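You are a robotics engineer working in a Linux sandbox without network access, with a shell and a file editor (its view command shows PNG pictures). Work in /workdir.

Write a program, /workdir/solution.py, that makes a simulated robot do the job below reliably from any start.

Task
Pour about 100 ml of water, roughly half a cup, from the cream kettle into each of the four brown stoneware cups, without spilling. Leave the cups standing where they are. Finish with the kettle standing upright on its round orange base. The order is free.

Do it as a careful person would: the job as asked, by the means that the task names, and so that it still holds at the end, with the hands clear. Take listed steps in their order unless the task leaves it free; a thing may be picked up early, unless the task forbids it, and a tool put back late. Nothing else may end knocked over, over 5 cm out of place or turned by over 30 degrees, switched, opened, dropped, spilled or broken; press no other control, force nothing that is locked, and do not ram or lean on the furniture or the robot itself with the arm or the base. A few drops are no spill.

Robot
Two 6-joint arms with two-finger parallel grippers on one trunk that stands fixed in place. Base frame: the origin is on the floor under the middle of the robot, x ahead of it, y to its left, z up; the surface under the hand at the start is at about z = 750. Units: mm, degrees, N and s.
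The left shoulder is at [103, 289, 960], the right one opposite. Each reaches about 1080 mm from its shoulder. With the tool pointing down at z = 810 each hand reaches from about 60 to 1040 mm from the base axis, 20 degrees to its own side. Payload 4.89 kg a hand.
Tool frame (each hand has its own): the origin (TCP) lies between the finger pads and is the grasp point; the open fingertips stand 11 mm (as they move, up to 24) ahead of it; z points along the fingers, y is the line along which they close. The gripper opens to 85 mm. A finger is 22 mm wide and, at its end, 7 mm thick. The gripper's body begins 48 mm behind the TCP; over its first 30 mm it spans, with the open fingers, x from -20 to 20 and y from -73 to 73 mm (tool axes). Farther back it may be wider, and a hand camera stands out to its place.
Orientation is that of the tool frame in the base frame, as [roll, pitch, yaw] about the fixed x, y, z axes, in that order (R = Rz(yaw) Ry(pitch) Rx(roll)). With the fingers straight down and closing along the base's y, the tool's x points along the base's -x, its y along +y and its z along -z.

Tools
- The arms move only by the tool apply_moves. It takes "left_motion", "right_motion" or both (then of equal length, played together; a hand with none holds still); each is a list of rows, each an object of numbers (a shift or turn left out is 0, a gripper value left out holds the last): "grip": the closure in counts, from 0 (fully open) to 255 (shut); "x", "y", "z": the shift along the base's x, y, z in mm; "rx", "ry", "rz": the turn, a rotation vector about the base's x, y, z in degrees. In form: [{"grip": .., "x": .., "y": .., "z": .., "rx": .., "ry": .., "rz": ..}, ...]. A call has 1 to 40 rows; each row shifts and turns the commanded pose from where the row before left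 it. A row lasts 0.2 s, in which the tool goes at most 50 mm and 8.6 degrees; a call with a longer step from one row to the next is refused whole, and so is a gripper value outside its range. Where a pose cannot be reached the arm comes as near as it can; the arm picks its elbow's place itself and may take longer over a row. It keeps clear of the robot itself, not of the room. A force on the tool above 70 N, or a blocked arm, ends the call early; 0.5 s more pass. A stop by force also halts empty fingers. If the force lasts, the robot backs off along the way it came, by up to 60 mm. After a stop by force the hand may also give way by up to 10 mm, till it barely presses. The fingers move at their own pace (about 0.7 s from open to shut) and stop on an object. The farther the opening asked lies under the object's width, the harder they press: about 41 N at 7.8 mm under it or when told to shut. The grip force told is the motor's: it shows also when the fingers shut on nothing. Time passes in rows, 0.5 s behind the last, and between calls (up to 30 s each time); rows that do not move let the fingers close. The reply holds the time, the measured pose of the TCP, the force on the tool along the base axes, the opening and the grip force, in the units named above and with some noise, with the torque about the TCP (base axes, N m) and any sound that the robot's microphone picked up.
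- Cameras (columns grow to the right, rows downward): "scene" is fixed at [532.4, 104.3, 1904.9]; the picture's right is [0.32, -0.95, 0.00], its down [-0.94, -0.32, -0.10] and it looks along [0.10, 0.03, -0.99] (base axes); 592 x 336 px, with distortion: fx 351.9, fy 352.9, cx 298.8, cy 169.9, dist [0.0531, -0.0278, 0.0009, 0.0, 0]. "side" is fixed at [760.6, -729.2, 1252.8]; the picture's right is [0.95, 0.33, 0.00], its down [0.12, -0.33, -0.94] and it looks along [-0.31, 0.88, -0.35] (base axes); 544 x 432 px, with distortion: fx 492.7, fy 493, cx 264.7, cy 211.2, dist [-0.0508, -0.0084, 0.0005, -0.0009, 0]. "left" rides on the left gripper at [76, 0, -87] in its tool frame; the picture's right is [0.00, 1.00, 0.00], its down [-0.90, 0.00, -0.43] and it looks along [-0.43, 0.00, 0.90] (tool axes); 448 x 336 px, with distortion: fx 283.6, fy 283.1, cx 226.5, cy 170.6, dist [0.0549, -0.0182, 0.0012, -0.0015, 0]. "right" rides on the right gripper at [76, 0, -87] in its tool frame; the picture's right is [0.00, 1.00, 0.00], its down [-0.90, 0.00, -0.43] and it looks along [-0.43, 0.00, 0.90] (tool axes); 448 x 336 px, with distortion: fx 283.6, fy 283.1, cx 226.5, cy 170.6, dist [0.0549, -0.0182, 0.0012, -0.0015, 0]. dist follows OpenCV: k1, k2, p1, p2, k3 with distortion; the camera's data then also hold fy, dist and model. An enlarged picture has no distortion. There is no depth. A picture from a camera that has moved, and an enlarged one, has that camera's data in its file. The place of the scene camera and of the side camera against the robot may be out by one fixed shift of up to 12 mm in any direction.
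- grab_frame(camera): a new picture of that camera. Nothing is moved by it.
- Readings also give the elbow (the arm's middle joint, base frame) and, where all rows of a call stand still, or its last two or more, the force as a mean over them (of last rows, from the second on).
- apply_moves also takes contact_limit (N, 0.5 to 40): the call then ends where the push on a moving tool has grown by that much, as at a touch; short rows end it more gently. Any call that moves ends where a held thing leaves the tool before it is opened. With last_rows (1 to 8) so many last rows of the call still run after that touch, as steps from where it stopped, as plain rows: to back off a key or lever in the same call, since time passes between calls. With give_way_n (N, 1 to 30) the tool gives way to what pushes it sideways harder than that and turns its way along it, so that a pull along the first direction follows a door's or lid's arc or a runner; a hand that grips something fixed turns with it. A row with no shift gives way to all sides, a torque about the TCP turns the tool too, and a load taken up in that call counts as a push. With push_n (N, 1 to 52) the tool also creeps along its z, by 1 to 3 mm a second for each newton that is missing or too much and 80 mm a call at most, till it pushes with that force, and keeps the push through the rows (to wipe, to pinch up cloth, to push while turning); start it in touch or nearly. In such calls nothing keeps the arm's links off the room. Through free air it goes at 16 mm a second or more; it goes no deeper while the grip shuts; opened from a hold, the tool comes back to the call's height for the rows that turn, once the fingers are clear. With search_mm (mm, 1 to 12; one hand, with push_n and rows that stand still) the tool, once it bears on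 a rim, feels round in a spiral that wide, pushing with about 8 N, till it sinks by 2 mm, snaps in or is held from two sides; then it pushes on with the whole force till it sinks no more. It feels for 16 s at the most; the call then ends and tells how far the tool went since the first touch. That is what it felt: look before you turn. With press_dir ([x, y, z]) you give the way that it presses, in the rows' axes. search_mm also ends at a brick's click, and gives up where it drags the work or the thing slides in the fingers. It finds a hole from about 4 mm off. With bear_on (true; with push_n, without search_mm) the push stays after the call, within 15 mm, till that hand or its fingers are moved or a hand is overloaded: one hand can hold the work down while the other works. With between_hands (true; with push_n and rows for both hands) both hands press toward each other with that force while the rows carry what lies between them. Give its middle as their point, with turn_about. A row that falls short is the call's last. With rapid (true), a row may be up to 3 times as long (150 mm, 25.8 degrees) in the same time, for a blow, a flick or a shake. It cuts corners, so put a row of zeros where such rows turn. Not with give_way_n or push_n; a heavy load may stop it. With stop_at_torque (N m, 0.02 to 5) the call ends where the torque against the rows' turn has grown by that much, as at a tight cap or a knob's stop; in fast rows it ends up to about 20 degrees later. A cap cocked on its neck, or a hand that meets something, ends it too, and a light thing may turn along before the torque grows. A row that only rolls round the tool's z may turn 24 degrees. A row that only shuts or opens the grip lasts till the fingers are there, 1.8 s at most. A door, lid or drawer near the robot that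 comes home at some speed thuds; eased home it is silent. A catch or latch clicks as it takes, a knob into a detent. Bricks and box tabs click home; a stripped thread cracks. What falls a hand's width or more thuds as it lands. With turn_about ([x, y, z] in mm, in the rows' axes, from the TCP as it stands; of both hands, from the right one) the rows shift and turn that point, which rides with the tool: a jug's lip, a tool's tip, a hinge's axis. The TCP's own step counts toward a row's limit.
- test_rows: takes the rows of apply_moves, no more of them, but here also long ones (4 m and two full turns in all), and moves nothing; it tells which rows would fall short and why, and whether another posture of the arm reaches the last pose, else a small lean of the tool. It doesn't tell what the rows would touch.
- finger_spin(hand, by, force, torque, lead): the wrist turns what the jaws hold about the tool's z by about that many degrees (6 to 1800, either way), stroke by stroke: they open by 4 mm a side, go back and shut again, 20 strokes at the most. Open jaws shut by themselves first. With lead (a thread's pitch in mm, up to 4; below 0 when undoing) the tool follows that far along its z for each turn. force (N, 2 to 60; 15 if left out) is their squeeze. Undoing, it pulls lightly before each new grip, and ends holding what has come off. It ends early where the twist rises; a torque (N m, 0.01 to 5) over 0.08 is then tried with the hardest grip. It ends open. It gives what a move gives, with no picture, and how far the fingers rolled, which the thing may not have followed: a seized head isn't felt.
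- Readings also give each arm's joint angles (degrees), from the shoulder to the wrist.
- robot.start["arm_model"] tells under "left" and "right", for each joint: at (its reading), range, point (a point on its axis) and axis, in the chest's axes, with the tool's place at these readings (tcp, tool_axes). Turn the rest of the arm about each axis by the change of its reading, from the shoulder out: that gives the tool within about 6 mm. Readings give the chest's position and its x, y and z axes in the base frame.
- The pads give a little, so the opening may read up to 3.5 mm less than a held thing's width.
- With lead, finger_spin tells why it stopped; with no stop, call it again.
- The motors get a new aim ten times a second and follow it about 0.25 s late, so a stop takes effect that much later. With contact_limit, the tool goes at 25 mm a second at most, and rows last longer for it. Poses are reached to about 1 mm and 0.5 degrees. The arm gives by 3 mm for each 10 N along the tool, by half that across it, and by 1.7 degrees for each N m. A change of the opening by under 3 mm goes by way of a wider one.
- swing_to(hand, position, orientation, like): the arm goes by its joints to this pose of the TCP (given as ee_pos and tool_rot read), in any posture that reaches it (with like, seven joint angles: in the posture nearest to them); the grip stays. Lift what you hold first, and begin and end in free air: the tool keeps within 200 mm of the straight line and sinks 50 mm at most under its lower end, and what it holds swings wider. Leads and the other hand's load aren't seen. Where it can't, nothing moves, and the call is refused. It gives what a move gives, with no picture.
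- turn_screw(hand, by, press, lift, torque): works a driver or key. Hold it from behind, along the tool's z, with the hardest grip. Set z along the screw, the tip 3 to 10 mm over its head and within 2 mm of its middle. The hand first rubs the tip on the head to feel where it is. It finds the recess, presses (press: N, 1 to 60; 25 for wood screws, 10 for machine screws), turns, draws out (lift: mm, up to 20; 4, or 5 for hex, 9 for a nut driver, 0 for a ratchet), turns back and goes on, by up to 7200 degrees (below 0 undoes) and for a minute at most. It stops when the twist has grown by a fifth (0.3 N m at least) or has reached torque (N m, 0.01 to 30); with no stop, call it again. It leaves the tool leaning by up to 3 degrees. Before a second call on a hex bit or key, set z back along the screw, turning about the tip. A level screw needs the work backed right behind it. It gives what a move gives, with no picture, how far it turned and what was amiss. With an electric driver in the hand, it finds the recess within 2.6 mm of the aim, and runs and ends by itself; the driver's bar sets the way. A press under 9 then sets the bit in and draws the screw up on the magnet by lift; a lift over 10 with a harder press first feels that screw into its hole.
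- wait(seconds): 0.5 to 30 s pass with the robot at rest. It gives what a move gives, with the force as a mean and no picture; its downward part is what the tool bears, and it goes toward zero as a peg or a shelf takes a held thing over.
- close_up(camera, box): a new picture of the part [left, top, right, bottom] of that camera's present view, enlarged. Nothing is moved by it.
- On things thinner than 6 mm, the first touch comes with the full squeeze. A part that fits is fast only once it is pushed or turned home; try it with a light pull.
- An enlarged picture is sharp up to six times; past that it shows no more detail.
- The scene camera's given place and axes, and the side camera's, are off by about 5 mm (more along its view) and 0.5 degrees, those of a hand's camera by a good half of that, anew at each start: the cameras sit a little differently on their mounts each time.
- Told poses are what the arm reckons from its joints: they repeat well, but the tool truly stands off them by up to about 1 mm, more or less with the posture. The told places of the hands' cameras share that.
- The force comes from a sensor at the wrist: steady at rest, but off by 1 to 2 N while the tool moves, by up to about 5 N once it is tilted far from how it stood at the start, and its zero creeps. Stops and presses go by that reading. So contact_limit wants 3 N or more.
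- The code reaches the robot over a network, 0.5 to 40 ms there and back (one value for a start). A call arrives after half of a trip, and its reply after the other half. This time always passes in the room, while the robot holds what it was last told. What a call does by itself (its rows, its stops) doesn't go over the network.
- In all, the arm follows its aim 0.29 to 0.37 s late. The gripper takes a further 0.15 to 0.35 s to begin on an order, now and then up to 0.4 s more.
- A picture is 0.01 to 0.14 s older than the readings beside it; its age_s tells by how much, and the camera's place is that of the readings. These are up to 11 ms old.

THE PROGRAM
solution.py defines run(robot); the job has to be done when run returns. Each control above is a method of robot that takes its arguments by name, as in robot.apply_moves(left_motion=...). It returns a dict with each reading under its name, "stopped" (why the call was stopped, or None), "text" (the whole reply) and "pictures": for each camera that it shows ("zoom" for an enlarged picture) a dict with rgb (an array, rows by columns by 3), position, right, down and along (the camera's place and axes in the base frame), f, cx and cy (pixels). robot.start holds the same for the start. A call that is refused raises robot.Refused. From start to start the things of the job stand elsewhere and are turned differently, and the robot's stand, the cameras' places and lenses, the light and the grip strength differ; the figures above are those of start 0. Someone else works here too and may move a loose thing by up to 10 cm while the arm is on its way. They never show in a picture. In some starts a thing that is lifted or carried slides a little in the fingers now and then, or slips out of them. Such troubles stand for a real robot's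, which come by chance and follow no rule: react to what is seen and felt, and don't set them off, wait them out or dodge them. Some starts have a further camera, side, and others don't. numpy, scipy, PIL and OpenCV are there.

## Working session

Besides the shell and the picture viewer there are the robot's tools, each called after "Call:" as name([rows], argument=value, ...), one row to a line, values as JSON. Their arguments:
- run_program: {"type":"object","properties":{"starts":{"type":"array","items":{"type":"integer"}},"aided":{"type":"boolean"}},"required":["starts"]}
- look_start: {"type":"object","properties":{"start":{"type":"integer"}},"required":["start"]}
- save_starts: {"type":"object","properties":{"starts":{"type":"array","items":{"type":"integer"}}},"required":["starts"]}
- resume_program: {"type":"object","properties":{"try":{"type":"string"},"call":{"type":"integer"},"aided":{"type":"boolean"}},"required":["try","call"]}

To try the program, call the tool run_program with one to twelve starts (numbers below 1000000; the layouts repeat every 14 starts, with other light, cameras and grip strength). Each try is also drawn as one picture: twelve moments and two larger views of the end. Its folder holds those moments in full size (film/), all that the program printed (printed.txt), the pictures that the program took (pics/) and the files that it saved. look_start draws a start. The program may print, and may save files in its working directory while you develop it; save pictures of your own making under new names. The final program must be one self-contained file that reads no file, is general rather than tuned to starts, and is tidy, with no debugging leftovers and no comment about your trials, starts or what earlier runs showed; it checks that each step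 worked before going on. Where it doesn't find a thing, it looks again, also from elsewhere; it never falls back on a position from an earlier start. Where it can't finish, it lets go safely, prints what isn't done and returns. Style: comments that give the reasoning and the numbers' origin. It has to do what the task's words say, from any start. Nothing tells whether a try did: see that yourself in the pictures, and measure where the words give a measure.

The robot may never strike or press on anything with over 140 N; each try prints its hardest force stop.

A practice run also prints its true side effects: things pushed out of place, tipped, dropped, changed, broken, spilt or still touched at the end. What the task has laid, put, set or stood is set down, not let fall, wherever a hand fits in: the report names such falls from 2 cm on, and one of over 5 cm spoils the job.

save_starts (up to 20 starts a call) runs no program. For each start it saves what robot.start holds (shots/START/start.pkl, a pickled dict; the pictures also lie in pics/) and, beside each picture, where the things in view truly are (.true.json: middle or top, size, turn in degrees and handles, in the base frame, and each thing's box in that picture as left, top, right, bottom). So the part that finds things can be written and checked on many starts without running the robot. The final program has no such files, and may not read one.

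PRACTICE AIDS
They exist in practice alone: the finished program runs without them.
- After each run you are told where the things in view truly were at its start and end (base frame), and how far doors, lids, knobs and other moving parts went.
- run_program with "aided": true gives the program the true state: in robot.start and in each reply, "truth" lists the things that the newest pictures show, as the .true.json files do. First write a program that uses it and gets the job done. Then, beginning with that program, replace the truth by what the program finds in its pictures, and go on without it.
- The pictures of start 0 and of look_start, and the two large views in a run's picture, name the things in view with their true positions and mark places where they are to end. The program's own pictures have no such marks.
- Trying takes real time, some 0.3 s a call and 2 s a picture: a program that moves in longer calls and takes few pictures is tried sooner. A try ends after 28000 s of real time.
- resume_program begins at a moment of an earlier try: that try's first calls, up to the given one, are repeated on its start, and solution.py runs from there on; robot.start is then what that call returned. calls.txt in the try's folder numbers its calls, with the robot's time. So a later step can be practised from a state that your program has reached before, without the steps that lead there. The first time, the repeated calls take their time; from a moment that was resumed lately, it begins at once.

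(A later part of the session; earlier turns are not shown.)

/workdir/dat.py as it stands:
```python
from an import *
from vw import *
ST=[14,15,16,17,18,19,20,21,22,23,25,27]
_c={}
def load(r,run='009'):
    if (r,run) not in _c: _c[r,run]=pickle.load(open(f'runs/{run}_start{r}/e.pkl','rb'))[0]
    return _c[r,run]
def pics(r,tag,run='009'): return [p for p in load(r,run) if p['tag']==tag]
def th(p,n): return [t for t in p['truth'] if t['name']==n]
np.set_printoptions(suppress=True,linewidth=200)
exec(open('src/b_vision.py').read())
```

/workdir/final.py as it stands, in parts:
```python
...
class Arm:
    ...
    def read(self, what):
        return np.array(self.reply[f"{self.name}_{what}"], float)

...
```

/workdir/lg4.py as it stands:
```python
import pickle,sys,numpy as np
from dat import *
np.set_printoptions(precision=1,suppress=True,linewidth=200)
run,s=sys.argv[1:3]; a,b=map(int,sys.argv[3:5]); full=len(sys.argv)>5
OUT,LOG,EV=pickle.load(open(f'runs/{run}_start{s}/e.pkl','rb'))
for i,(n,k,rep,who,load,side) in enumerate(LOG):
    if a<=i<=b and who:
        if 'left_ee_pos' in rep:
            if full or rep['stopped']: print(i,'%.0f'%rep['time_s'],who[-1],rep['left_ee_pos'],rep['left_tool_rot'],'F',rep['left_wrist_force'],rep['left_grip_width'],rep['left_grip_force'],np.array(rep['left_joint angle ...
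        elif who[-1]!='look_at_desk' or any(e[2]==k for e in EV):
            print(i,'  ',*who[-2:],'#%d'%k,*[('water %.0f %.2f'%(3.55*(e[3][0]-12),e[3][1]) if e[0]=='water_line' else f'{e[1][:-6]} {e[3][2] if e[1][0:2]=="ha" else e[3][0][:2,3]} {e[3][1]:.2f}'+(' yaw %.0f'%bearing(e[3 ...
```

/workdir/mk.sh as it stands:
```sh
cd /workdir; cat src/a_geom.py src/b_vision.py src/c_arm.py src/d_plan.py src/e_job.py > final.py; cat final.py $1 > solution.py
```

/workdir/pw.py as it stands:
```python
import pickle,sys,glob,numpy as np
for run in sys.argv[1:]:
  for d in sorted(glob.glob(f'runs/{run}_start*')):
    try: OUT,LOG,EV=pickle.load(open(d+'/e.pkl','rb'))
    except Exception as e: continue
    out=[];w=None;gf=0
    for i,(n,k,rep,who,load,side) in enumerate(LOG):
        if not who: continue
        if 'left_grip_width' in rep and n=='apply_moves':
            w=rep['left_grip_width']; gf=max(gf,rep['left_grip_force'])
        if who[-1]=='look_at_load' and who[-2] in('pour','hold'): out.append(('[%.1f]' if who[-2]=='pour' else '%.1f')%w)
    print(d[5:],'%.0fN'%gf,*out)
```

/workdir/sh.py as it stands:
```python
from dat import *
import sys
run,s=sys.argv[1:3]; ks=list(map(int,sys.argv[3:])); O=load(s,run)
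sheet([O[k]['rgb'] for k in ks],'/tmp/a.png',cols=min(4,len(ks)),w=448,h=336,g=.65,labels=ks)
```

```bash
cd /workdir && for s in 3078 11086 4079 2077; do python lg4.py 026 $s 0 400 | grep -E "look_down" | cut -c1-170; done; python pe.py 026 | grep -E "11086|7082"; python pw.py 026 | grep 11086; python sh.py 026 3078 49 12; cp /tmp/a.png /tmp/b.png; python sh.py 026 11086 75 17 20 
```

```text
16    take look_down_on_kettle #9 lid [ 878.1 -118. ] 0.94 heading [ 878.1 -118. ] 0.73 yaw -35
34    take look_down_on_kettle #12 lid [703.2 -41.2] 0.87 heading [703.2 -41.2] 0.44 yaw -31
92    take look_down_on_kettle #32 lid [581. -43.] 0.72 heading [581. -43.] 0.55 yaw -152
141    seat look_down_on_kettle #49 lid [863.1 553.9] 0.38 lid [864.1 551. ] 0.81 heading [864.1 551. ] 0.66 yaw -14
18    take look_down_on_kettle #11 lid [ 878.4 -118.1] 0.90 heading [ 878.4 -118.1] 0.83 yaw -36
39    take look_down_on_kettle #15 lid [701.2 -44. ] 0.87 heading [701.2 -44. ] 0.51 yaw -34
79    take look_down_on_kettle #27 lid [881.8 319. ] 0.97 heading [881.8 319. ] 0.69 yaw -63
149    take look_down_on_kettle #53 lid [635.5  22.5] 0.95 heading [635.5  22.5] 0.64 yaw -124
178    take look_down_on_kettle #60 lid [578.5 -39.2] 0.69 heading [578.5 -39.2] 0.63 yaw -152
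210    take look_down_on_kettle #70 lid [ 518.5 -158. ] 0.76 heading [ 518.5 -158. ] 0.62 yaw 179
229    seat look_down_on_kettle #75 lid [858.8 552.8] 0.41 lid [860.9 549.9] 0.84 heading [860.9 549.9] 0.61 yaw -24
14    take look_down_on_kettle #8 lid [717.5 -95.8] 0.49 heading [717.5 -95.8] 0.63 yaw -139
103    seat look_down_on_kettle #41 lid [833.  365.6] 0.60 lid [832.8 364.2] 0.66 heading [832.8 364.2] 0.65 yaw -59
15    take look_down_on_kettle #9 lid [717.5 -99. ] 0.57 heading [717.5 -99. ] 0.61 yaw -139
108    seat look_down_on_kettle #43 lid [835.9 365.9] 0.60 lid [837.8 366.5] 0.72 heading [837.8 366.5] 0.75 yaw -62
026_start11086 21N R 46.5 w14.8 +3(+3) | R 47.6 w14.8 -4(-1) | 53.7 w14.8 +0(-1) | 59.9 w14.8 -5(-6) | 60.5 w14.4 -3(-10) | R 66.8 w14.4 +2(-7) | 66.8 w14.4 +3(-4)
026_start7082 22N R 46.2 w14.9 -2(-2) | 47.8 w14.9 -1(-3) | 54.1 w14.9 +0(-2) | 60.4 w14.9 -6(-8) | 67.3 w14.3 +1(-7)
026_start11086 22N 18.8 [19.2] 15.6 [17.6] 14.8 18.8 18.8 [17.6] 14.8 16.8 [15.2] 14.8 [14.8] 14.4 15.6 [14.8] 14.8 18.4 [14.8] 14.4 15.6 [14.4] 14.4 15.6 17.6
```

View /tmp/a.png

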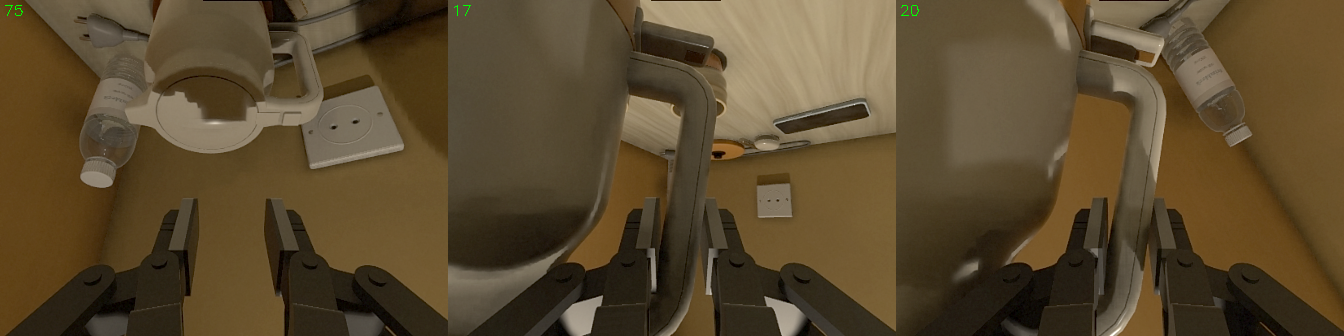

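```bash
cd /workdir && cat > pc.py <<'E'
import pickle,sys,glob,numpy as np
rows=[]
for run in sys.argv[1:]:
  for d in sorted(glob.glob(f'runs/{run}_start*')):
    try: OUT,LOG,EV=pickle.load(open(d+'/e.pkl','rb'))
    except Exception as e: continue
    base=None
    for i,e in enumerate(EV):
        if e[1]=='base_score': base=e[3][0]
        if e[1]=='lid_score' and len(e[3][2])==2:
            n=EV[i+1]
            rows.append((np.hypot(*e[3][2]),d[5:],e[2],e[3][1],n[3][1],np.hypot(*(n[3][0][:2,3]-base[:2,3]))))
rows.sort(reverse=True)
print(len(rows))
for r in rows[:22]: print('tip %.1f %s #%d perch %.2f then %.2f off %.1f'%r)
E
python pc.py 012 013 014 015 016 017 018 019 020 021 022 023 024 025 026; python lg4.py 024 54 150 400 | grep -E "seat|STOP|take" | cut -c1-170
```

```text
71
tip 9.6 016_start38 #41 perch 0.36 then 0.46 off 8.9
tip 9.6 016_start38 #32 perch 0.38 then 0.40 off 8.6
tip 9.6 016_start38 #23 perch 0.38 then 0.44 off 8.6
tip 9.1 024_start54 #65 perch 0.85 then 0.91 off 8.1
tip 9.1 024_start54 #56 perch 0.75 then 0.86 off 7.9
tip 8.5 016_start24 #32 perch 0.73 then 0.75 off 7.7
tip 8.3 016_start19 #25 perch 0.68 then 0.77 off 7.3
tip 8.3 016_start24 #23 perch 0.69 then 0.75 off 7.7
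tip 8.1 016_start19 #33 perch 0.75 then 0.81 off 7.5
tip 1.6 026_start6081 #42 perch 0.80 then 0.87 off 4.2
tip 1.6 026_start3078 #49 perch 0.38 then 0.81 off 4.5
tip 1.5 024_start60 #46 perch 0.40 then 0.77 off 4.8
tip 1.3 026_start11086 #75 perch 0.41 then 0.84 off 4.7
tip 1.3 024_start59 #48 perch 0.63 then 0.78 off 3.9
tip 1.3 023_start39 #44 perch 0.80 then 0.83 off 2.9
tip 1.3 019_start46 #61 perch 0.63 then 0.82 off 2.8
tip 1.2 026_start5080 #57 perch 0.78 then 0.84 off 5.7
tip 1.2 025_start73 #54 perch 0.54 then 0.78 off 3.8
tip 1.2 025_start72 #50 perch 0.63 then 0.73 off 3.1
tip 1.2 024_start52 #49 perch 0.74 then 0.74 off 2.5
tip 1.1 024_start54 #70 perch 0.67 then 0.80 off 3.4
tip 1.1 023_start215 #43 perch 0.85 then 0.93 off 2.7
153 351 touch_down [770.8, 574.4, 883.2] [-173.0, 59.6, -106.9] F [3.7, -0.9, -6.0] 14.7 23.6 [ -9  46   0  98 188 136  41] STOP
158    seat look_down_on_kettle #56 lid [863.3 545.6] 0.75 lid [863.  545.9] 0.86 heading [863.  545.9] 0.69 yaw -34
173    take look_down_on_kettle #65 lid [863.3 545.6] 0.85 lid [863.3 545.6] 0.91 heading [863.3 545.6] 0.76 yaw -34
176    hold take #66 handle [-1.  -5.8] 0.72 yaw -34
183    seat look_past_kettle #68 base [864.2 555.2] 0.76
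187 407 touch_down [769.1, 561.6, 875.0] [-172.2, 55.6, -93.2] F [2.0, 1.5, -5.5] 16.0 23.5 [ -7  45   0  93 164 141  63] STOP
192    seat look_down_on_kettle #70 lid [864.7 554.4] 0.67 lid [867.  553.2] 0.80 heading [867.  553.2] 0.65 yaw -15
```

```bash
cd /workdir && sh mk.sh && cmp final.py solution.py && wc -l solution.py && awk 'length>110' solution.py | wc -l && (python -m pyflakes solution.py 2>&1 | head -3); grep -nE "open\(|pickle|truth|imwrite|np\.(save|load)|print\(" solution.py; echo ---; grep -niE "trial|start [0-9]|earlier|run [0-9]|debug|todo" solution.py; python - <<'E'
import ast,re
s=open('solution.py').read(); t=ast.parse(s); names=set()
for n in ast.walk(t):
    if isinstance(n,(ast.FunctionDef,ast.ClassDef)): names.add(n.name)
    if isinstance(n,ast.Name) and isinstance(n.ctx,ast.Store): names.add(n.id)
    if isinstance(n,ast.Attribute) and isinstance(n.ctx,ast.Store): names.add(n.attr)
    if isinstance(n,ast.alias): names.add(n.asname or n.name)
print('used once:',[n for n in names if len(re.findall(r'\b%s\b'%n,s))<2])
E
```

```text
1176 solution.py
0
python3.13: No module named pyflakes
1150:                print(f"Trouble: {trouble}")
1163:            print(f"Not done: the hands are not clear ({trouble}).")
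1175:        print(f"{verdict}: cup {number} holds about {water:.0f} ml.")
1176:    print("Done: the kettle is on its base." if seated else "Not done: the kettle is not on its base.")
---
279:def fit(score, view, posed, *trials):
280:    """Tries posed() with all the trial values, then with ever finer ones round the best.
285:        tried = np.array(list(itertools.product(*trials)))
288:        trials = values[:, None] + size * np.array([0, -1, 1, -2, 2])
used once: []
```

Call:
run_program(starts=[76,77,78,79,80,81,83,84,85,86,87,88])

```text
start 76: the program ran to its end; ended at 230 s after 110 calls; force stops 0; side effects: none; picture: runs/027_start76/film.png
truly, at the start (base frame, mm): electric kettle middle [657.0, -24.0, 824.0], turned 13.0 degrees; stoneware cup middle [973.0, 362.0, 785.0], turned -152.0 degrees; stoneware cup middle [850.0, 162.0, 785.0], turned -10.0 degrees; stoneware cup middle [631.0, 218.0, 785.0], turned 97.0 degrees; stoneware cup middle [520.0, 144.0, 785.0], turned -19.0 degrees; kettle base top [862.0, 505.0, 766.0], turned -90.0 degrees; kettle lid middle [641.0, -28.0, 896.0], turned to 0.0 degrees (shut 0.0, open 80.0); kettle lid button middle [712.0, -12.0, 898.0], slid to -0.0 (shut 0.0, open 3.0); kettle switch middle [718.0, -11.0, 765.0], turned to -0.0 degrees (shut 0.0, open 14.0); mobile phone middle [613.0, 429.0, 755.0], turned -84.0 degrees
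truly, at the end (base frame, mm): electric kettle middle [847.0, 509.0, 840.0], turned 170.0 degrees; stoneware cup middle [973.0, 362.0, 785.0], turned -152.0 degrees; stoneware cup middle [850.0, 162.0, 785.0], turned -10.0 degrees; stoneware cup middle [631.0, 218.0, 785.0], turned 97.0 degrees; stoneware cup middle [520.0, 144.0, 785.0], turned -19.0 degrees; kettle base top [862.0, 505.0, 766.0], turned -90.0 degrees; mobile phone middle [613.0, 429.0, 755.0], turned -84.0 degrees; tea bag middle [547.0, -660.0, 760.0]; teaspoon middle [582.0, -578.0, 757.0], turned -2.0 degrees
truly, parts that move: kettle lid turns from 0 (shut) to 80 (open) degrees: 0 at the start, 0 to 0 on the way, 0 at the end; kettle lid button slides from 0 (shut) to 3 (open) mm: -0 at the start, -0 to -0 on the way, -0 at the end; kettle switch turns from 0 (shut) to 14 (open) degrees: -0 at the start, -0 to -0 on the way, 0 at the end; earbud case lid turns from 0 (shut) to 100 (open) degrees: -0 at the start, -0 to -0 on the way, -0 at the end
Done: cup 1 holds about 98 ml.
Done: cup 2 holds about 97 ml.
Done: cup 3 holds about 96 ml.
Done: cup 4 holds about 105 ml.
Done: the kettle is on its base.

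start 77: the program ran to its end; ended at 324 s after 147 calls; force stops 0; side effects: none; picture: runs/027_start77/film.png
truly, at the start (base frame, mm): electric kettle middle [557.0, -71.0, 824.0], turned 170.0 degrees; stoneware cup middle [759.0, 304.0, 785.0], turned -15.0 degrees; stoneware cup middle [625.0, 266.0, 785.0], turned 19.0 degrees; stoneware cup middle [653.0, 109.0, 785.0], turned -40.0 degrees; stoneware cup middle [453.0, 160.0, 785.0], turned 144.0 degrees; kettle base top [812.0, 505.0, 766.0], turned -90.0 degrees; kettle lid button middle [502.0, -62.0, 898.0], slid to -0.0 (shut 0.0, open 3.0); kettle lid middle [573.0, -74.0, 896.0], turned to 0.0 degrees (shut 0.0, open 80.0); kettle switch middle [496.0, -61.0, 765.0], turned to -0.0 degrees (shut 0.0, open 14.0); mobile phone middle [563.0, 429.0, 755.0], turned -84.0 degrees; earbud case lid middle [682.0, 496.0, 770.0], turned to -0.0 degrees (shut 0.0, open 100.0); earbud case middle [682.0, 496.0, 757.0], turned -66.0 degrees; lipstick middle [725.0, 503.0, 755.0], turned -74.0 degrees
truly, at the end (base frame, mm): electric kettle middle [798.0, 508.0, 840.0], turned 161.0 degrees; stoneware cup middle [759.0, 304.0, 785.0], turned -15.0 degrees; stoneware cup middle [625.0, 266.0, 785.0], turned 19.0 degrees; stoneware cup middle [653.0, 109.0, 785.0], turned -40.0 degrees; stoneware cup middle [453.0, 160.0, 785.0], turned 144.0 degrees; kettle base top [812.0, 505.0, 766.0], turned -90.0 degrees; desk light switch rocker middle [80.0, 584.0, 1143.0], turned to 7.0 degrees (shut -7.0, open 7.0); mobile phone middle [563.0, 429.0, 755.0], turned -84.0 degrees; tea bag middle [497.0, -660.0, 760.0]; teaspoon middle [532.0, -578.0, 757.0], turned -2.0 degrees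; tea bag middle [560.0, -658.0, 760.0]; bamboo dish middle [560.0, -658.0, 757.0], turned -89.0 degrees
truly, parts that move: kettle lid button slides from 0 (shut) to 3 (open) mm: -0 at the start, -0 to -0 on the way, -0 at the end; kettle lid turns from 0 (shut) to 80 (open) degrees: 0 at the start, 0 to 0 on the way, 0 at the end; kettle switch turns from 0 (shut) to 14 (open) degrees: -0 at the start, -0 to -0 on the way, 0 at the end; earbud case lid turns from 0 (shut) to 100 (open) degrees: -0 at the start, -0 to -0 on the way, -0 at the end; desk light switch rocker turns from -7 (shut) to 7 (open) degrees: 7 at the start, 7 to 7 on the way, 7 at the end
Done: cup 1 holds about 99 ml.
Done: cup 2 holds about 95 ml.
Done: cup 3 holds about 95 ml.
Done: cup 4 holds about 95 ml.
Done: the kettle is on its base.

start 78: the program ran to its end; ended at 426 s after 211 calls; force stops 0; side effects: none; picture: runs/027_start78/film.png
truly, at the start (base frame, mm): electric kettle middle [679.0, -87.0, 824.0], turned 147.0 degrees; stoneware cup middle [691.0, 125.0, 785.0], turned 34.0 degrees; stoneware cup middle [935.0, 50.0, 785.0], turned -141.0 degrees; stoneware cup middle [544.0, 271.0, 785.0], turned -40.0 degrees; stoneware cup middle [497.0, -25.0, 785.0], turned -146.0 degrees; kettle base top [812.0, 505.0, 766.0], turned -90.0 degrees; kettle lid button middle [632.0, -57.0, 898.0], slid to -0.0 (shut 0.0, open 3.0); kettle lid middle [693.0, -96.0, 896.0], turned to 0.0 degrees (shut 0.0, open 80.0); mobile phone middle [563.0, 429.0, 755.0], turned -84.0 degrees; kettle switch middle [627.0, -53.0, 765.0], turned to -0.0 degrees (shut 0.0, open 14.0); earbud case lid middle [682.0, 496.0, 770.0], turned to -0.0 degrees (shut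 0.0, open 100.0); earbud case middle [682.0, 496.0, 757.0], turned -66.0 degrees; desk light switch rocker middle [80.0, 584.0, 1143.0], turned to 7.0 degrees (shut -7.0, open 7.0); cleaning cloth middle [645.0, -411.0, 755.0], its own corners [[497.0, -362.0, 751.0], [633.0, -545.0, 751.0], [775.0, -464.0, 775.0], [644.0, -292.0, 773.0]], 66% lying open
truly, at the end (base frame, mm): electric kettle middle [798.0, 509.0, 840.0], turned 163.0 degrees; stoneware cup middle [691.0, 125.0, 785.0], turned 34.0 degrees; stoneware cup middle [935.0, 50.0, 785.0], turned -141.0 degrees; stoneware cup middle [544.0, 271.0, 785.0], turned -40.0 degrees; stoneware cup middle [497.0, -25.0, 785.0], turned -146.0 degrees; kettle base top [812.0, 504.0, 766.0], turned -90.0 degrees; desk light switch rocker middle [80.0, 584.0, 1143.0], turned to 7.0 degrees (shut -7.0, open 7.0); mobile phone middle [563.0, 429.0, 755.0], turned -84.0 degrees; tea bag middle [497.0, -660.0, 760.0]; teaspoon middle [532.0, -578.0, 757.0], turned -2.0 degrees; tea bag middle [560.0, -658.0, 760.0]; bamboo dish middle [560.0, -658.0, 757.0], turned -89.0 degrees
truly, parts that move: kettle lid button slides from 0 (shut) to 3 (open) mm: -0 at the start, -0 to -0 on the way, -0 at the end; kettle lid turns from 0 (shut) to 80 (open) degrees: 0 at the start, 0 to 0 on the way, 0 at the end; kettle switch turns from 0 (shut) to 14 (open) degrees: -0 at the start, -0 to -0 on the way, 0 at the end; earbud case lid turns from 0 (shut) to 100 (open) degrees: -0 at the start, -0 to -0 on the way, -0 at the end; desk light switch rocker turns from -7 (shut) to 7 (open) degrees: 7 at the start, 7 to 7 on the way, 7 at the end
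Done: cup 1 holds about 101 ml.
Done: cup 2 holds about 99 ml.
Done: cup 3 holds about 99 ml.
Done: cup 4 holds about 97 ml.
Done: the kettle is on its base.

start 79: the program ran to its end; ended at 238 s after 116 calls; force stops 0; side effects: none; picture: runs/027_start79/film.png
truly, at the start (base frame, mm): electric kettle middle [723.0, -133.0, 824.0], turned 156.0 degrees; stoneware cup middle [749.0, 146.0, 785.0], turned -74.0 degrees; stoneware cup middle [702.0, 25.0, 785.0], turned 117.0 degrees; stoneware cup middle [550.0, 274.0, 785.0], turned 138.0 degrees; stoneware cup middle [560.0, 158.0, 785.0], turned -93.0 degrees; kettle base top [812.0, 505.0, 766.0], turned -90.0 degrees; kettle lid button middle [672.0, -111.0, 898.0], slid to -0.0 (shut 0.0, open 3.0); kettle lid middle [738.0, -140.0, 896.0], turned to 0.0 degrees (shut 0.0, open 80.0); kettle switch middle [666.0, -108.0, 765.0], turned to -0.0 degrees (shut 0.0, open 14.0); mobile phone middle [563.0, 429.0, 755.0], turned -84.0 degrees
truly, at the end (base frame, mm): electric kettle middle [823.0, 495.0, 840.0], turned -34.0 degrees; stoneware cup middle [749.0, 146.0, 785.0], turned -74.0 degrees; stoneware cup middle [702.0, 25.0, 785.0], turned 117.0 degrees; stoneware cup middle [550.0, 274.0, 785.0], turned 138.0 degrees; stoneware cup middle [560.0, 158.0, 785.0], turned -93.0 degrees; kettle base top [812.0, 505.0, 766.0], turned -90.0 degrees; mobile phone middle [563.0, 429.0, 755.0], turned -84.0 degrees; tea bag middle [497.0, -660.0, 760.0]; teaspoon middle [532.0, -578.0, 757.0], turned -2.0 degrees; tea bag middle [560.0, -658.0, 760.0]; bamboo dish middle [560.0, -658.0, 757.0], turned -89.0 degrees
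truly, parts that move: kettle lid button slides from 0 (shut) to 3 (open) mm: -0 at the start, -0 to -0 on the way, -0 at the end; kettle lid turns from 0 (shut) to 80 (open) degrees: 0 at the start, 0 to 0 on the way, 0 at the end; kettle switch turns from 0 (shut) to 14 (open) degrees: -0 at the start, -0 to -0 on the way, 0 at the end; earbud case lid turns from 0 (shut) to 100 (open) degrees: -0 at the start, -0 to -0 on the way, -0 at the end
Done: cup 1 holds about 93 ml.
Done: cup 2 holds about 109 ml.
Done: cup 3 holds about 96 ml.
Done: cup 4 holds about 103 ml.
Done: the kettle is on its base.

start 80: the program ran to its end; ended at 281 s after 130 calls; force stops 0; side effects: none; picture: runs/027_start80/film.png
truly, at the start (base frame, mm): electric kettle middle [889.0, -160.0, 824.0], turned 32.0 degrees; stoneware cup middle [825.0, 197.0, 785.0], turned 93.0 degrees; stoneware cup middle [724.0, 334.0, 785.0], turned -8.0 degrees; stoneware cup middle [584.0, 92.0, 785.0], turned -120.0 degrees; stoneware cup middle [467.0, 260.0, 785.0], turned -127.0 degrees; kettle base top [812.0, 505.0, 766.0], turned -90.0 degrees; mobile phone middle [563.0, 429.0, 755.0], turned -84.0 degrees; kettle lid middle [875.0, -169.0, 896.0], turned to 0.0 degrees (shut 0.0, open 80.0)
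truly, at the end (base frame, mm): electric kettle middle [797.0, 506.0, 840.0], turned 166.0 degrees; stoneware cup middle [825.0, 197.0, 785.0], turned 94.0 degrees; stoneware cup middle [724.0, 334.0, 785.0], turned -8.0 degrees; stoneware cup middle [584.0, 92.0, 785.0], turned -120.0 degrees; stoneware cup middle [467.0, 260.0, 785.0], turned -127.0 degrees; kettle base top [813.0, 503.0, 766.0], turned -90.0 degrees; desk light switch rocker middle [80.0, 585.0, 1143.0], turned to 7.0 degrees (shut -7.0, open 7.0); mobile phone middle [563.0, 429.0, 755.0], turned -84.0 degrees; tea bag middle [497.0, -660.0, 760.0]; teaspoon middle [532.0, -578.0, 757.0], turned -2.0 degrees; tea bag middle [560.0, -658.0, 760.0]; bamboo dish middle [560.0, -658.0, 757.0], turned -89.0 degrees
truly, parts that move: kettle lid turns from 0 (shut) to 80 (open) degrees: 0 at the start, 0 to 0 on the way, 0 at the end; desk light switch rocker turns from -7 (shut) to 7 (open) degrees: 7 at the start, 7 to 7 on the way, 7 at the end; kettle lid button slides from 0 (shut) to 3 (open) mm: -0 at the start, -0 to -0 on the way, -0 at the end; kettle switch turns from 0 (shut) to 14 (open) degrees: -0 at the start, -0 to -0 on the way, 0 at the end; earbud case lid turns from 0 (shut) to 100 (open) degrees: -0 at the start, -0 to -0 on the way, -0 at the end
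Done: cup 1 holds about 96 ml.
Done: cup 2 holds about 99 ml.
Done: cup 3 holds about 95 ml.
Done: cup 4 holds about 106 ml.
Done: the kettle is on its base.

start 81: the program ran to its end; ended at 321 s after 147 calls; force stops 0; side effects: none; picture: runs/027_start81/film.png
truly, at the start (base frame, mm): electric kettle middle [549.0, -219.0, 824.0], turned -2.0 degrees; stoneware cup middle [753.0, 251.0, 785.0], turned 58.0 degrees; stoneware cup middle [801.0, -84.0, 785.0], turned -179.0 degrees; stoneware cup middle [459.0, 257.0, 785.0], turned -69.0 degrees; stoneware cup middle [581.0, 109.0, 785.0], turned 128.0 degrees; kettle base top [812.0, 505.0, 766.0], turned -90.0 degrees; kettle lid button middle [605.0, -221.0, 898.0], slid to -0.0 (shut 0.0, open 3.0); kettle lid middle [533.0, -218.0, 896.0], turned to 0.0 degrees (shut 0.0, open 80.0); kettle switch middle [611.0, -221.0, 765.0], turned to -0.0 degrees (shut 0.0, open 14.0); earbud case lid middle [682.0, 496.0, 770.0], turned to -0.0 degrees (shut 0.0, open 100.0); mobile phone middle [563.0, 429.0, 755.0], turned -84.0 degrees; earbud case middle [682.0, 496.0, 757.0], turned -66.0 degrees; lipstick middle [725.0, 503.0, 755.0], turned -74.0 degrees; bottle cap middle [950.0, 523.0, 924.0], turned -52.0 degrees; kettle cord middle [744.0, 565.0, 753.0]; kettle base middle [812.0, 505.0, 764.0], turned -90.0 degrees
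truly, at the end (base frame, mm): electric kettle middle [797.0, 506.0, 840.0], turned 165.0 degrees; stoneware cup middle [753.0, 251.0, 785.0], turned 58.0 degrees; stoneware cup middle [801.0, -84.0, 785.0], turned -179.0 degrees; stoneware cup middle [459.0, 257.0, 785.0], turned -69.0 degrees; stoneware cup middle [581.0, 109.0, 785.0], turned 128.0 degrees; kettle base top [812.0, 503.0, 766.0], turned -90.0 degrees; mobile phone middle [563.0, 429.0, 755.0], turned -84.0 degrees; tea bag middle [497.0, -660.0, 760.0]; teaspoon middle [532.0, -578.0, 757.0], turned -2.0 degrees; tea bag middle [560.0, -658.0, 760.0]; bamboo dish middle [560.0, -658.0, 757.0], turned -89.0 degrees
truly, parts that move: kettle lid button slides from 0 (shut) to 3 (open) mm: -0 at the start, -0 to -0 on the way, -0 at the end; kettle lid turns from 0 (shut) to 80 (open) degrees: 0 at the start, 0 to 0 on the way, 0 at the end; kettle switch turns from 0 (shut) to 14 (open) degrees: -0 at the start, -0 to -0 on the way, 0 at the end; earbud case lid turns from 0 (shut) to 100 (open) degrees: -0 at the start, -0 to -0 on the way, -0 at the end; top desk drawer slides from 0 (shut) to 360 (open) mm: 0 at the start, 0 to 0 on the way, 0 at the end
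Done: cup 1 holds about 99 ml.
Done: cup 2 holds about 106 ml.
Done: cup 3 holds about 100 ml.
Done: cup 4 holds about 99 ml.
Done: the kettle is on its base.

start 83: the program ran to its end; ended at 315 s after 159 calls; force stops 0; side effects: none; picture: runs/027_start83/film.png
truly, at the start (base frame, mm): electric kettle middle [755.0, -17.0, 824.0], turned -177.0 degrees; stoneware cup middle [939.0, 123.0, 785.0], turned -49.0 degrees; stoneware cup middle [794.0, 158.0, 785.0], turned -124.0 degrees; stoneware cup middle [469.0, 148.0, 785.0], turned -90.0 degrees; stoneware cup middle [524.0, -88.0, 785.0], turned -131.0 degrees; kettle base top [812.0, 505.0, 766.0], turned -90.0 degrees; kettle lid button middle [699.0, -20.0, 898.0], slid to -0.0 (shut 0.0, open 3.0); mobile phone middle [563.0, 429.0, 755.0], turned -84.0 degrees; kettle lid middle [771.0, -16.0, 896.0], turned to 0.0 degrees (shut 0.0, open 80.0); earbud case lid middle [682.0, 496.0, 770.0], turned to -0.0 degrees (shut 0.0, open 100.0); earbud case middle [682.0, 496.0, 757.0], turned -66.0 degrees; lipstick middle [725.0, 503.0, 755.0], turned -74.0 degrees; kettle switch middle [693.0, -20.0, 765.0], turned to -0.0 degrees (shut 0.0, open 14.0); kettle cord middle [744.0, 565.0, 753.0]; kettle base middle [812.0, 505.0, 764.0], turned -90.0 degrees; bottle cap middle [950.0, 523.0, 924.0], turned -52.0 degrees
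truly, at the end (base frame, mm): electric kettle middle [825.0, 499.0, 840.0], turned -32.0 degrees; stoneware cup middle [939.0, 123.0, 785.0], turned -49.0 degrees; stoneware cup middle [794.0, 158.0, 785.0], turned -124.0 degrees; stoneware cup middle [469.0, 148.0, 785.0], turned -90.0 degrees; stoneware cup middle [524.0, -88.0, 785.0], turned -131.0 degrees; kettle base top [812.0, 505.0, 766.0], turned -90.0 degrees; desk light switch rocker middle [80.0, 584.0, 1143.0], turned to 7.0 degrees (shut -7.0, open 7.0); mobile phone middle [563.0, 429.0, 755.0], turned -84.0 degrees; tea bag middle [497.0, -660.0, 760.0]; teaspoon middle [532.0, -578.0, 757.0], turned -2.0 degrees; tea bag middle [560.0, -658.0, 760.0]; bamboo dish middle [560.0, -658.0, 757.0], turned -89.0 degrees
truly, parts that move: kettle lid button slides from 0 (shut) to 3 (open) mm: -0 at the start, -0 to -0 on the way, -0 at the end; kettle lid turns from 0 (shut) to 80 (open) degrees: 0 at the start, 0 to 0 on the way, 0 at the end; earbud case lid turns from 0 (shut) to 100 (open) degrees: -0 at the start, -0 to -0 on the way, -0 at the end; kettle switch turns from 0 (shut) to 14 (open) degrees: -0 at the start, -0 to -0 on the way, 0 at the end; desk light switch rocker turns from -7 (shut) to 7 (open) degrees: 7 at the start, 7 to 7 on the way, 7 at the end; top desk drawer slides from 0 (shut) to 360 (open) mm: 0 at the start, 0 to 0 on the way, 0 at the end
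Trouble: stopped in row 7 (left hand): the held thing left the tool; the commanded pose is now the measured one
Done: cup 1 holds about 93 ml.
Done: cup 2 holds about 99 ml.
Done: cup 3 holds about 102 ml.
Done: cup 4 holds about 102 ml.
Done: the kettle is on its base.

start 84: the program ran to its end; ended at 227 s after 108 calls; force stops 0; side effects: none; picture: runs/027_start84/film.png
truly, at the start (base frame, mm): electric kettle middle [566.0, -188.0, 824.0], turned 11.0 degrees; stoneware cup middle [715.0, 204.0, 785.0], turned -91.0 degrees; stoneware cup middle [816.0, 315.0, 785.0], turned -66.0 degrees; stoneware cup middle [590.0, 323.0, 785.0], turned -14.0 degrees; stoneware cup middle [601.0, 118.0, 785.0], turned 138.0 degrees; kettle base top [812.0, 505.0, 766.0], turned -90.0 degrees; kettle lid middle [550.0, -191.0, 896.0], turned to 0.0 degrees (shut 0.0, open 80.0); kettle lid button middle [621.0, -178.0, 898.0], slid to -0.0 (shut 0.0, open 3.0); kettle switch middle [627.0, -177.0, 765.0], turned to -0.0 degrees (shut 0.0, open 14.0); mobile phone middle [563.0, 429.0, 755.0], turned -84.0 degrees; desk light switch rocker middle [80.0, 585.0, 1143.0], turned to 7.0 degrees (shut -7.0, open 7.0)
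truly, at the end (base frame, mm): electric kettle middle [798.0, 507.0, 840.0], turned 172.0 degrees; stoneware cup middle [715.0, 204.0, 785.0], turned -91.0 degrees; stoneware cup middle [816.0, 315.0, 785.0], turned -66.0 degrees; stoneware cup middle [590.0, 323.0, 785.0], turned -14.0 degrees; stoneware cup middle [601.0, 118.0, 785.0], turned 138.0 degrees; kettle base top [812.0, 505.0, 766.0], turned -90.0 degrees; desk light switch rocker middle [80.0, 585.0, 1143.0], turned to 7.0 degrees (shut -7.0, open 7.0); mobile phone middle [563.0, 429.0, 755.0], turned -84.0 degrees; tea bag middle [497.0, -660.0, 760.0]; teaspoon middle [532.0, -578.0, 757.0], turned -2.0 degrees; tea bag middle [560.0, -658.0, 760.0]; bamboo dish middle [560.0, -658.0, 757.0], turned -89.0 degrees
truly, parts that move: kettle lid turns from 0 (shut) to 80 (open) degrees: 0 at the start, 0 to 0 on the way, 0 at the end; kettle lid button slides from 0 (shut) to 3 (open) mm: -0 at the start, -0 to -0 on the way, -0 at the end; kettle switch turns from 0 (shut) to 14 (open) degrees: -0 at the start, -0 to -0 on the way, 0 at the end; desk light switch rocker turns from -7 (shut) to 7 (open) degrees: 7 at the start, 7 to 7 on the way, 7 at the end; earbud case lid turns from 0 (shut) to 100 (open) degrees: -0 at the start, -0 to -0 on the way, -0 at the end
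Done: cup 1 holds about 99 ml.
Done: cup 2 holds about 100 ml.
Done: cup 3 holds about 95 ml.
Done: cup 4 holds about 93 ml.
Done: the kettle is on its base.

start 85: the program ran to its end; ended at 282 s after 133 calls; force stops 0; side effects: none; picture: runs/027_start85/film.png
truly, at the start (base frame, mm): electric kettle middle [520.0, -122.0, 824.0], turned -77.0 degrees; stoneware cup middle [717.0, 133.0, 785.0], turned -149.0 degrees; stoneware cup middle [892.0, 122.0, 785.0], turned -138.0 degrees; stoneware cup middle [811.0, 355.0, 785.0], turned 163.0 degrees; stoneware cup middle [525.0, 175.0, 785.0], turned -61.0 degrees; kettle base top [947.0, 296.0, 766.0], turned -89.0 degrees; kettle lid middle [516.0, -106.0, 896.0], turned to 0.0 degrees (shut 0.0, open 80.0); kettle lid button middle [532.0, -177.0, 898.0], slid to -0.0 (shut 0.0, open 3.0); mobile phone middle [613.0, 429.0, 755.0], turned -84.0 degrees; earbud case lid middle [732.0, 496.0, 770.0], turned to -0.0 degrees (shut 0.0, open 100.0); earbud case middle [732.0, 496.0, 757.0], turned -66.0 degrees; lipstick middle [774.0, 503.0, 755.0], turned -74.0 degrees; kettle cord middle [796.0, 486.0, 753.0]; kettle switch middle [534.0, -183.0, 765.0], turned to -0.0 degrees (shut 0.0, open 14.0); bottle cap middle [1000.0, 523.0, 924.0], turned -52.0 degrees
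truly, at the end (base frame, mm): electric kettle middle [945.0, 281.0, 840.0], turned -89.0 degrees; stoneware cup middle [717.0, 133.0, 785.0], turned -149.0 degrees; stoneware cup middle [892.0, 122.0, 785.0], turned -138.0 degrees; stoneware cup middle [811.0, 355.0, 785.0], turned 163.0 degrees; stoneware cup middle [525.0, 175.0, 785.0], turned -61.0 degrees; kettle base top [947.0, 296.0, 766.0], turned -89.0 degrees; desk light switch rocker middle [130.0, 585.0, 1143.0], turned to 7.0 degrees (shut -7.0, open 7.0); mobile phone middle [613.0, 429.0, 755.0], turned -84.0 degrees; tea bag middle [547.0, -660.0, 760.0]; teaspoon middle [582.0, -578.0, 757.0], turned -2.0 degrees
truly, parts that move: kettle lid turns from 0 (shut) to 80 (open) degrees: 0 at the start, 0 to 0 on the way, 0 at the end; kettle lid button slides from 0 (shut) to 3 (open) mm: -0 at the start, -0 to -0 on the way, -0 at the end; earbud case lid turns from 0 (shut) to 100 (open) degrees: -0 at the start, -0 to -0 on the way, -0 at the end; kettle switch turns from 0 (shut) to 14 (open) degrees: -0 at the start, -0 to -0 on the way, 0 at the end; desk light switch rocker turns from -7 (shut) to 7 (open) degrees: 7 at the start, 7 to 7 on the way, 7 at the end
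Done: cup 1 holds about 100 ml.
Done: cup 2 holds about 100 ml.
Done: cup 3 holds about 95 ml.
Done: cup 4 holds about 99 ml.
Done: the kettle is on its base.

start 86: the program ran to its end; ended at 533 s after 236 calls; force stops 0; side effects: none; picture: runs/027_start86/film.png
truly, at the start (base frame, mm): electric kettle middle [660.0, -113.0, 824.0], turned 1.0 degrees; stoneware cup middle [959.0, 114.0, 785.0], turned 172.0 degrees; stoneware cup middle [793.0, 15.0, 785.0], turned -92.0 degrees; stoneware cup middle [700.0, 192.0, 785.0], turned -7.0 degrees; stoneware cup middle [625.0, 78.0, 785.0], turned -134.0 degrees; kettle base top [812.0, 505.0, 766.0], turned -90.0 degrees; kettle lid middle [643.0, -113.0, 896.0], turned to 0.0 degrees (shut 0.0, open 80.0); kettle lid button middle [715.0, -112.0, 898.0], slid to -0.0 (shut 0.0, open 3.0); mobile phone middle [563.0, 429.0, 755.0], turned -84.0 degrees; earbud case lid middle [682.0, 496.0, 770.0], turned to -0.0 degrees (shut 0.0, open 100.0); earbud case middle [682.0, 496.0, 757.0], turned -66.0 degrees; kettle switch middle [721.0, -112.0, 765.0], turned to -0.0 degrees (shut 0.0, open 14.0); lipstick middle [724.0, 503.0, 755.0], turned -74.0 degrees; kettle cord middle [744.0, 565.0, 753.0]; cleaning cloth middle [645.0, -411.0, 755.0], its own corners [[497.0, -362.0, 751.0], [633.0, -545.0, 751.0], [775.0, -464.0, 775.0], [644.0, -292.0, 773.0]], 66% lying open; kettle base middle [812.0, 505.0, 764.0], turned -90.0 degrees
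truly, at the end (base frame, mm): electric kettle middle [826.0, 499.0, 840.0], turned -30.0 degrees; stoneware cup middle [959.0, 114.0, 785.0], turned 173.0 degrees; stoneware cup middle [793.0, 15.0, 785.0], turned -92.0 degrees; stoneware cup middle [700.0, 192.0, 785.0], turned -7.0 degrees; stoneware cup middle [625.0, 78.0, 785.0], turned -134.0 degrees; kettle base top [812.0, 505.0, 766.0], turned -90.0 degrees; mobile phone middle [563.0, 429.0, 755.0], turned -84.0 degrees; tea bag middle [497.0, -660.0, 760.0]; teaspoon middle [532.0, -578.0, 757.0], turned -2.0 degrees; tea bag middle [560.0, -658.0, 760.0]; bamboo dish middle [560.0, -658.0, 757.0], turned -89.0 degrees
truly, parts that move: kettle lid turns from 0 (shut) to 80 (open) degrees: 0 at the start, 0 to 0 on the way, 0 at the end; kettle lid button slides from 0 (shut) to 3 (open) mm: -0 at the start, -0 to -0 on the way, -0 at the end; earbud case lid turns from 0 (shut) to 100 (open) degrees: -0 at the start, -0 to -0 on the way, -0 at the end; kettle switch turns from 0 (shut) to 14 (open) degrees: -0 at the start, -0 to -0 on the way, 0 at the end
Done: cup 1 holds about 92 ml.
Done: cup 2 holds about 97 ml.
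Done: cup 3 holds about 99 ml.
Done: cup 4 holds about 100 ml.
Done: the kettle is on its base.

start 87: the program ran to its end; ended at 233 s after 110 calls; force stops 0; side effects: none; picture: runs/027_start87/film.png
truly, at the start (base frame, mm): electric kettle middle [589.0, 10.0, 824.0], turned -23.0 degrees; stoneware cup middle [884.0, 352.0, 785.0], turned -14.0 degrees; stoneware cup middle [911.0, -11.0, 785.0], turned 96.0 degrees; stoneware cup middle [652.0, 258.0, 785.0], turned -129.0 degrees; stoneware cup middle [478.0, 262.0, 785.0], turned 145.0 degrees; kettle base top [812.0, 555.0, 766.0], turned -90.0 degrees; kettle lid middle [574.0, 17.0, 896.0], turned to 0.0 degrees (shut 0.0, open 80.0); kettle lid button middle [641.0, -11.0, 898.0], slid to -0.0 (shut 0.0, open 3.0); kettle switch middle [646.0, -14.0, 765.0], turned to -0.0 degrees (shut 0.0, open 14.0); mobile phone middle [563.0, 479.0, 755.0], turned -84.0 degrees; earbud case lid middle [682.0, 546.0, 770.0], turned to -0.0 degrees (shut 0.0, open 100.0); earbud case middle [682.0, 546.0, 757.0], turned -66.0 degrees; lipstick middle [725.0, 553.0, 755.0], turned -74.0 degrees; cleaning cloth middle [645.0, -361.0, 755.0], its own corners [[497.0, -312.0, 751.0], [633.0, -495.0, 751.0], [775.0, -414.0, 775.0], [644.0, -242.0, 773.0]], 66% lying open; bottle cap middle [950.0, 573.0, 924.0], turned -52.0 degrees; kettle cord middle [744.0, 615.0, 753.0]
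truly, at the end (base frame, mm): electric kettle middle [798.0, 558.0, 840.0], turned 170.0 degrees; stoneware cup middle [884.0, 352.0, 785.0], turned -14.0 degrees; stoneware cup middle [911.0, -11.0, 785.0], turned 96.0 degrees; stoneware cup middle [652.0, 258.0, 785.0], turned -129.0 degrees; stoneware cup middle [478.0, 262.0, 785.0], turned 145.0 degrees; kettle base top [812.0, 555.0, 766.0], turned -90.0 degrees; tea bag middle [497.0, -610.0, 760.0]; teaspoon middle [532.0, -528.0, 757.0], turned -2.0 degrees; desk light switch rocker middle [80.0, 634.0, 1143.0], turned to 7.0 degrees (shut -7.0, open 7.0); mobile phone middle [563.0, 479.0, 755.0], turned -84.0 degrees; tea bag middle [560.0, -608.0, 760.0]; bamboo dish middle [560.0, -608.0, 757.0], turned -89.0 degrees
truly, parts that move: kettle lid turns from 0 (shut) to 80 (open) degrees: 0 at the start, 0 to 0 on the way, 0 at the end; kettle lid button slides from 0 (shut) to 3 (open) mm: -0 at the start, -0 to -0 on the way, -0 at the end; kettle switch turns from 0 (shut) to 14 (open) degrees: -0 at the start, -0 to -0 on the way, 0 at the end; earbud case lid turns from 0 (shut) to 100 (open) degrees: -0 at the start, -0 to -0 on the way, -0 at the end; desk light switch rocker turns from -7 (shut) to 7 (open) degrees: 7 at the start, 7 to 7 on the way, 7 at the end
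Done: cup 1 holds about 98 ml.
Done: cup 2 holds about 95 ml.
Done: cup 3 holds about 97 ml.
Done: cup 4 holds about 103 ml.
Done: the kettle is on its base.

start 88: the program ran to its end; ended at 266 s after 129 calls; force stops 0; side effects: none; picture: runs/027_start88/film.png
truly, at the start (base frame, mm): electric kettle middle [501.0, -35.0, 824.0], turned 33.0 degrees; stoneware cup middle [784.0, 222.0, 785.0], turned 120.0 degrees; stoneware cup middle [943.0, 257.0, 785.0], turned 42.0 degrees; stoneware cup middle [502.0, 263.0, 785.0], turned -4.0 degrees; stoneware cup middle [610.0, 222.0, 785.0], turned -121.0 degrees; kettle base top [812.0, 505.0, 766.0], turned -90.0 degrees; kettle lid button middle [548.0, -4.0, 898.0], slid to -0.0 (shut 0.0, open 3.0); kettle lid middle [487.0, -44.0, 896.0], turned to 0.0 degrees (shut 0.0, open 80.0); kettle switch middle [553.0, -1.0, 765.0], turned to -0.0 degrees (shut 0.0, open 14.0); mobile phone middle [563.0, 429.0, 755.0], turned -84.0 degrees; earbud case lid middle [682.0, 496.0, 770.0], turned to -0.0 degrees (shut 0.0, open 100.0); earbud case middle [682.0, 496.0, 757.0], turned -66.0 degrees; desk light switch rocker middle [80.0, 584.0, 1143.0], turned to 7.0 degrees (shut -7.0, open 7.0); lipstick middle [725.0, 503.0, 755.0], turned -74.0 degrees
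truly, at the end (base frame, mm): electric kettle middle [800.0, 510.0, 840.0], turned 162.0 degrees; stoneware cup middle [784.0, 222.0, 785.0], turned 120.0 degrees; stoneware cup middle [943.0, 257.0, 785.0], turned 42.0 degrees; stoneware cup middle [502.0, 263.0, 785.0], turned -4.0 degrees; stoneware cup middle [610.0, 222.0, 785.0], turned -121.0 degrees; kettle base top [814.0, 504.0, 766.0], turned -88.0 degrees; desk light switch rocker middle [80.0, 584.0, 1143.0], turned to 7.0 degrees (shut -7.0, open 7.0); mobile phone middle [563.0, 429.0, 755.0], turned -84.0 degrees; tea bag middle [497.0, -660.0, 760.0]; teaspoon middle [532.0, -578.0, 757.0], turned -2.0 degrees; tea bag middle [560.0, -658.0, 760.0]; bamboo dish middle [560.0, -658.0, 757.0], turned -89.0 degrees
truly, parts that move: kettle lid button slides from 0 (shut) to 3 (open) mm: -0 at the start, -0 to -0 on the way, -0 at the end; kettle lid turns from 0 (shut) to 80 (open) degrees: 0 at the start, 0 to 0 on the way, 0 at the end; kettle switch turns from 0 (shut) to 14 (open) degrees: -0 at the start, -0 to -0 on the way, 0 at the end; earbud case lid turns from 0 (shut) to 100 (open) degrees: -0 at the start, -0 to -0 on the way, -0 at the end; desk light switch rocker turns from -7 (shut) to 7 (open) degrees: 7 at the start, 7 to 7 on the way, 7 at the end
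Done: cup 1 holds about 99 ml.
Done: cup 2 holds about 99 ml.
Done: cup 3 holds about 95 ml.
Done: cup 4 holds about 99 ml.
Done: the kettle is on its base.
```

```bash
cd /workdir && head -5 runs/027_start83/calls.txt | cut -c1-220; grep -n -i -B3 -A22 "left the tool" runs/027_start83/calls.txt | cut -c1-150 | head -50; ls runs/027_start83/pics | head -8; for d in runs/027_start*; do echo $d $(grep -ci "stop" $d/calls.txt) $(grep -c "255" $d/calls.txt); done
```

```text
1 1.1 s wait
2 2.0 s wait
3 5.1 s apply_moves
4 7.3 s apply_moves
5 7.3 s close_up
000_left.json
000_left.png
000_right.json
000_right.png
000_scene.json
000_scene.png
000_side.json
000_side.png
runs/027_start76 0 0
runs/027_start77 0 0
runs/027_start78 0 0
runs/027_start79 0 0
runs/027_start80 0 0
runs/027_start81 0 3
runs/027_start83 0 1
runs/027_start84 0 0
runs/027_start85 0 0
runs/027_start86 0 0
runs/027_start87 0 0
runs/027_start88 0 1
```

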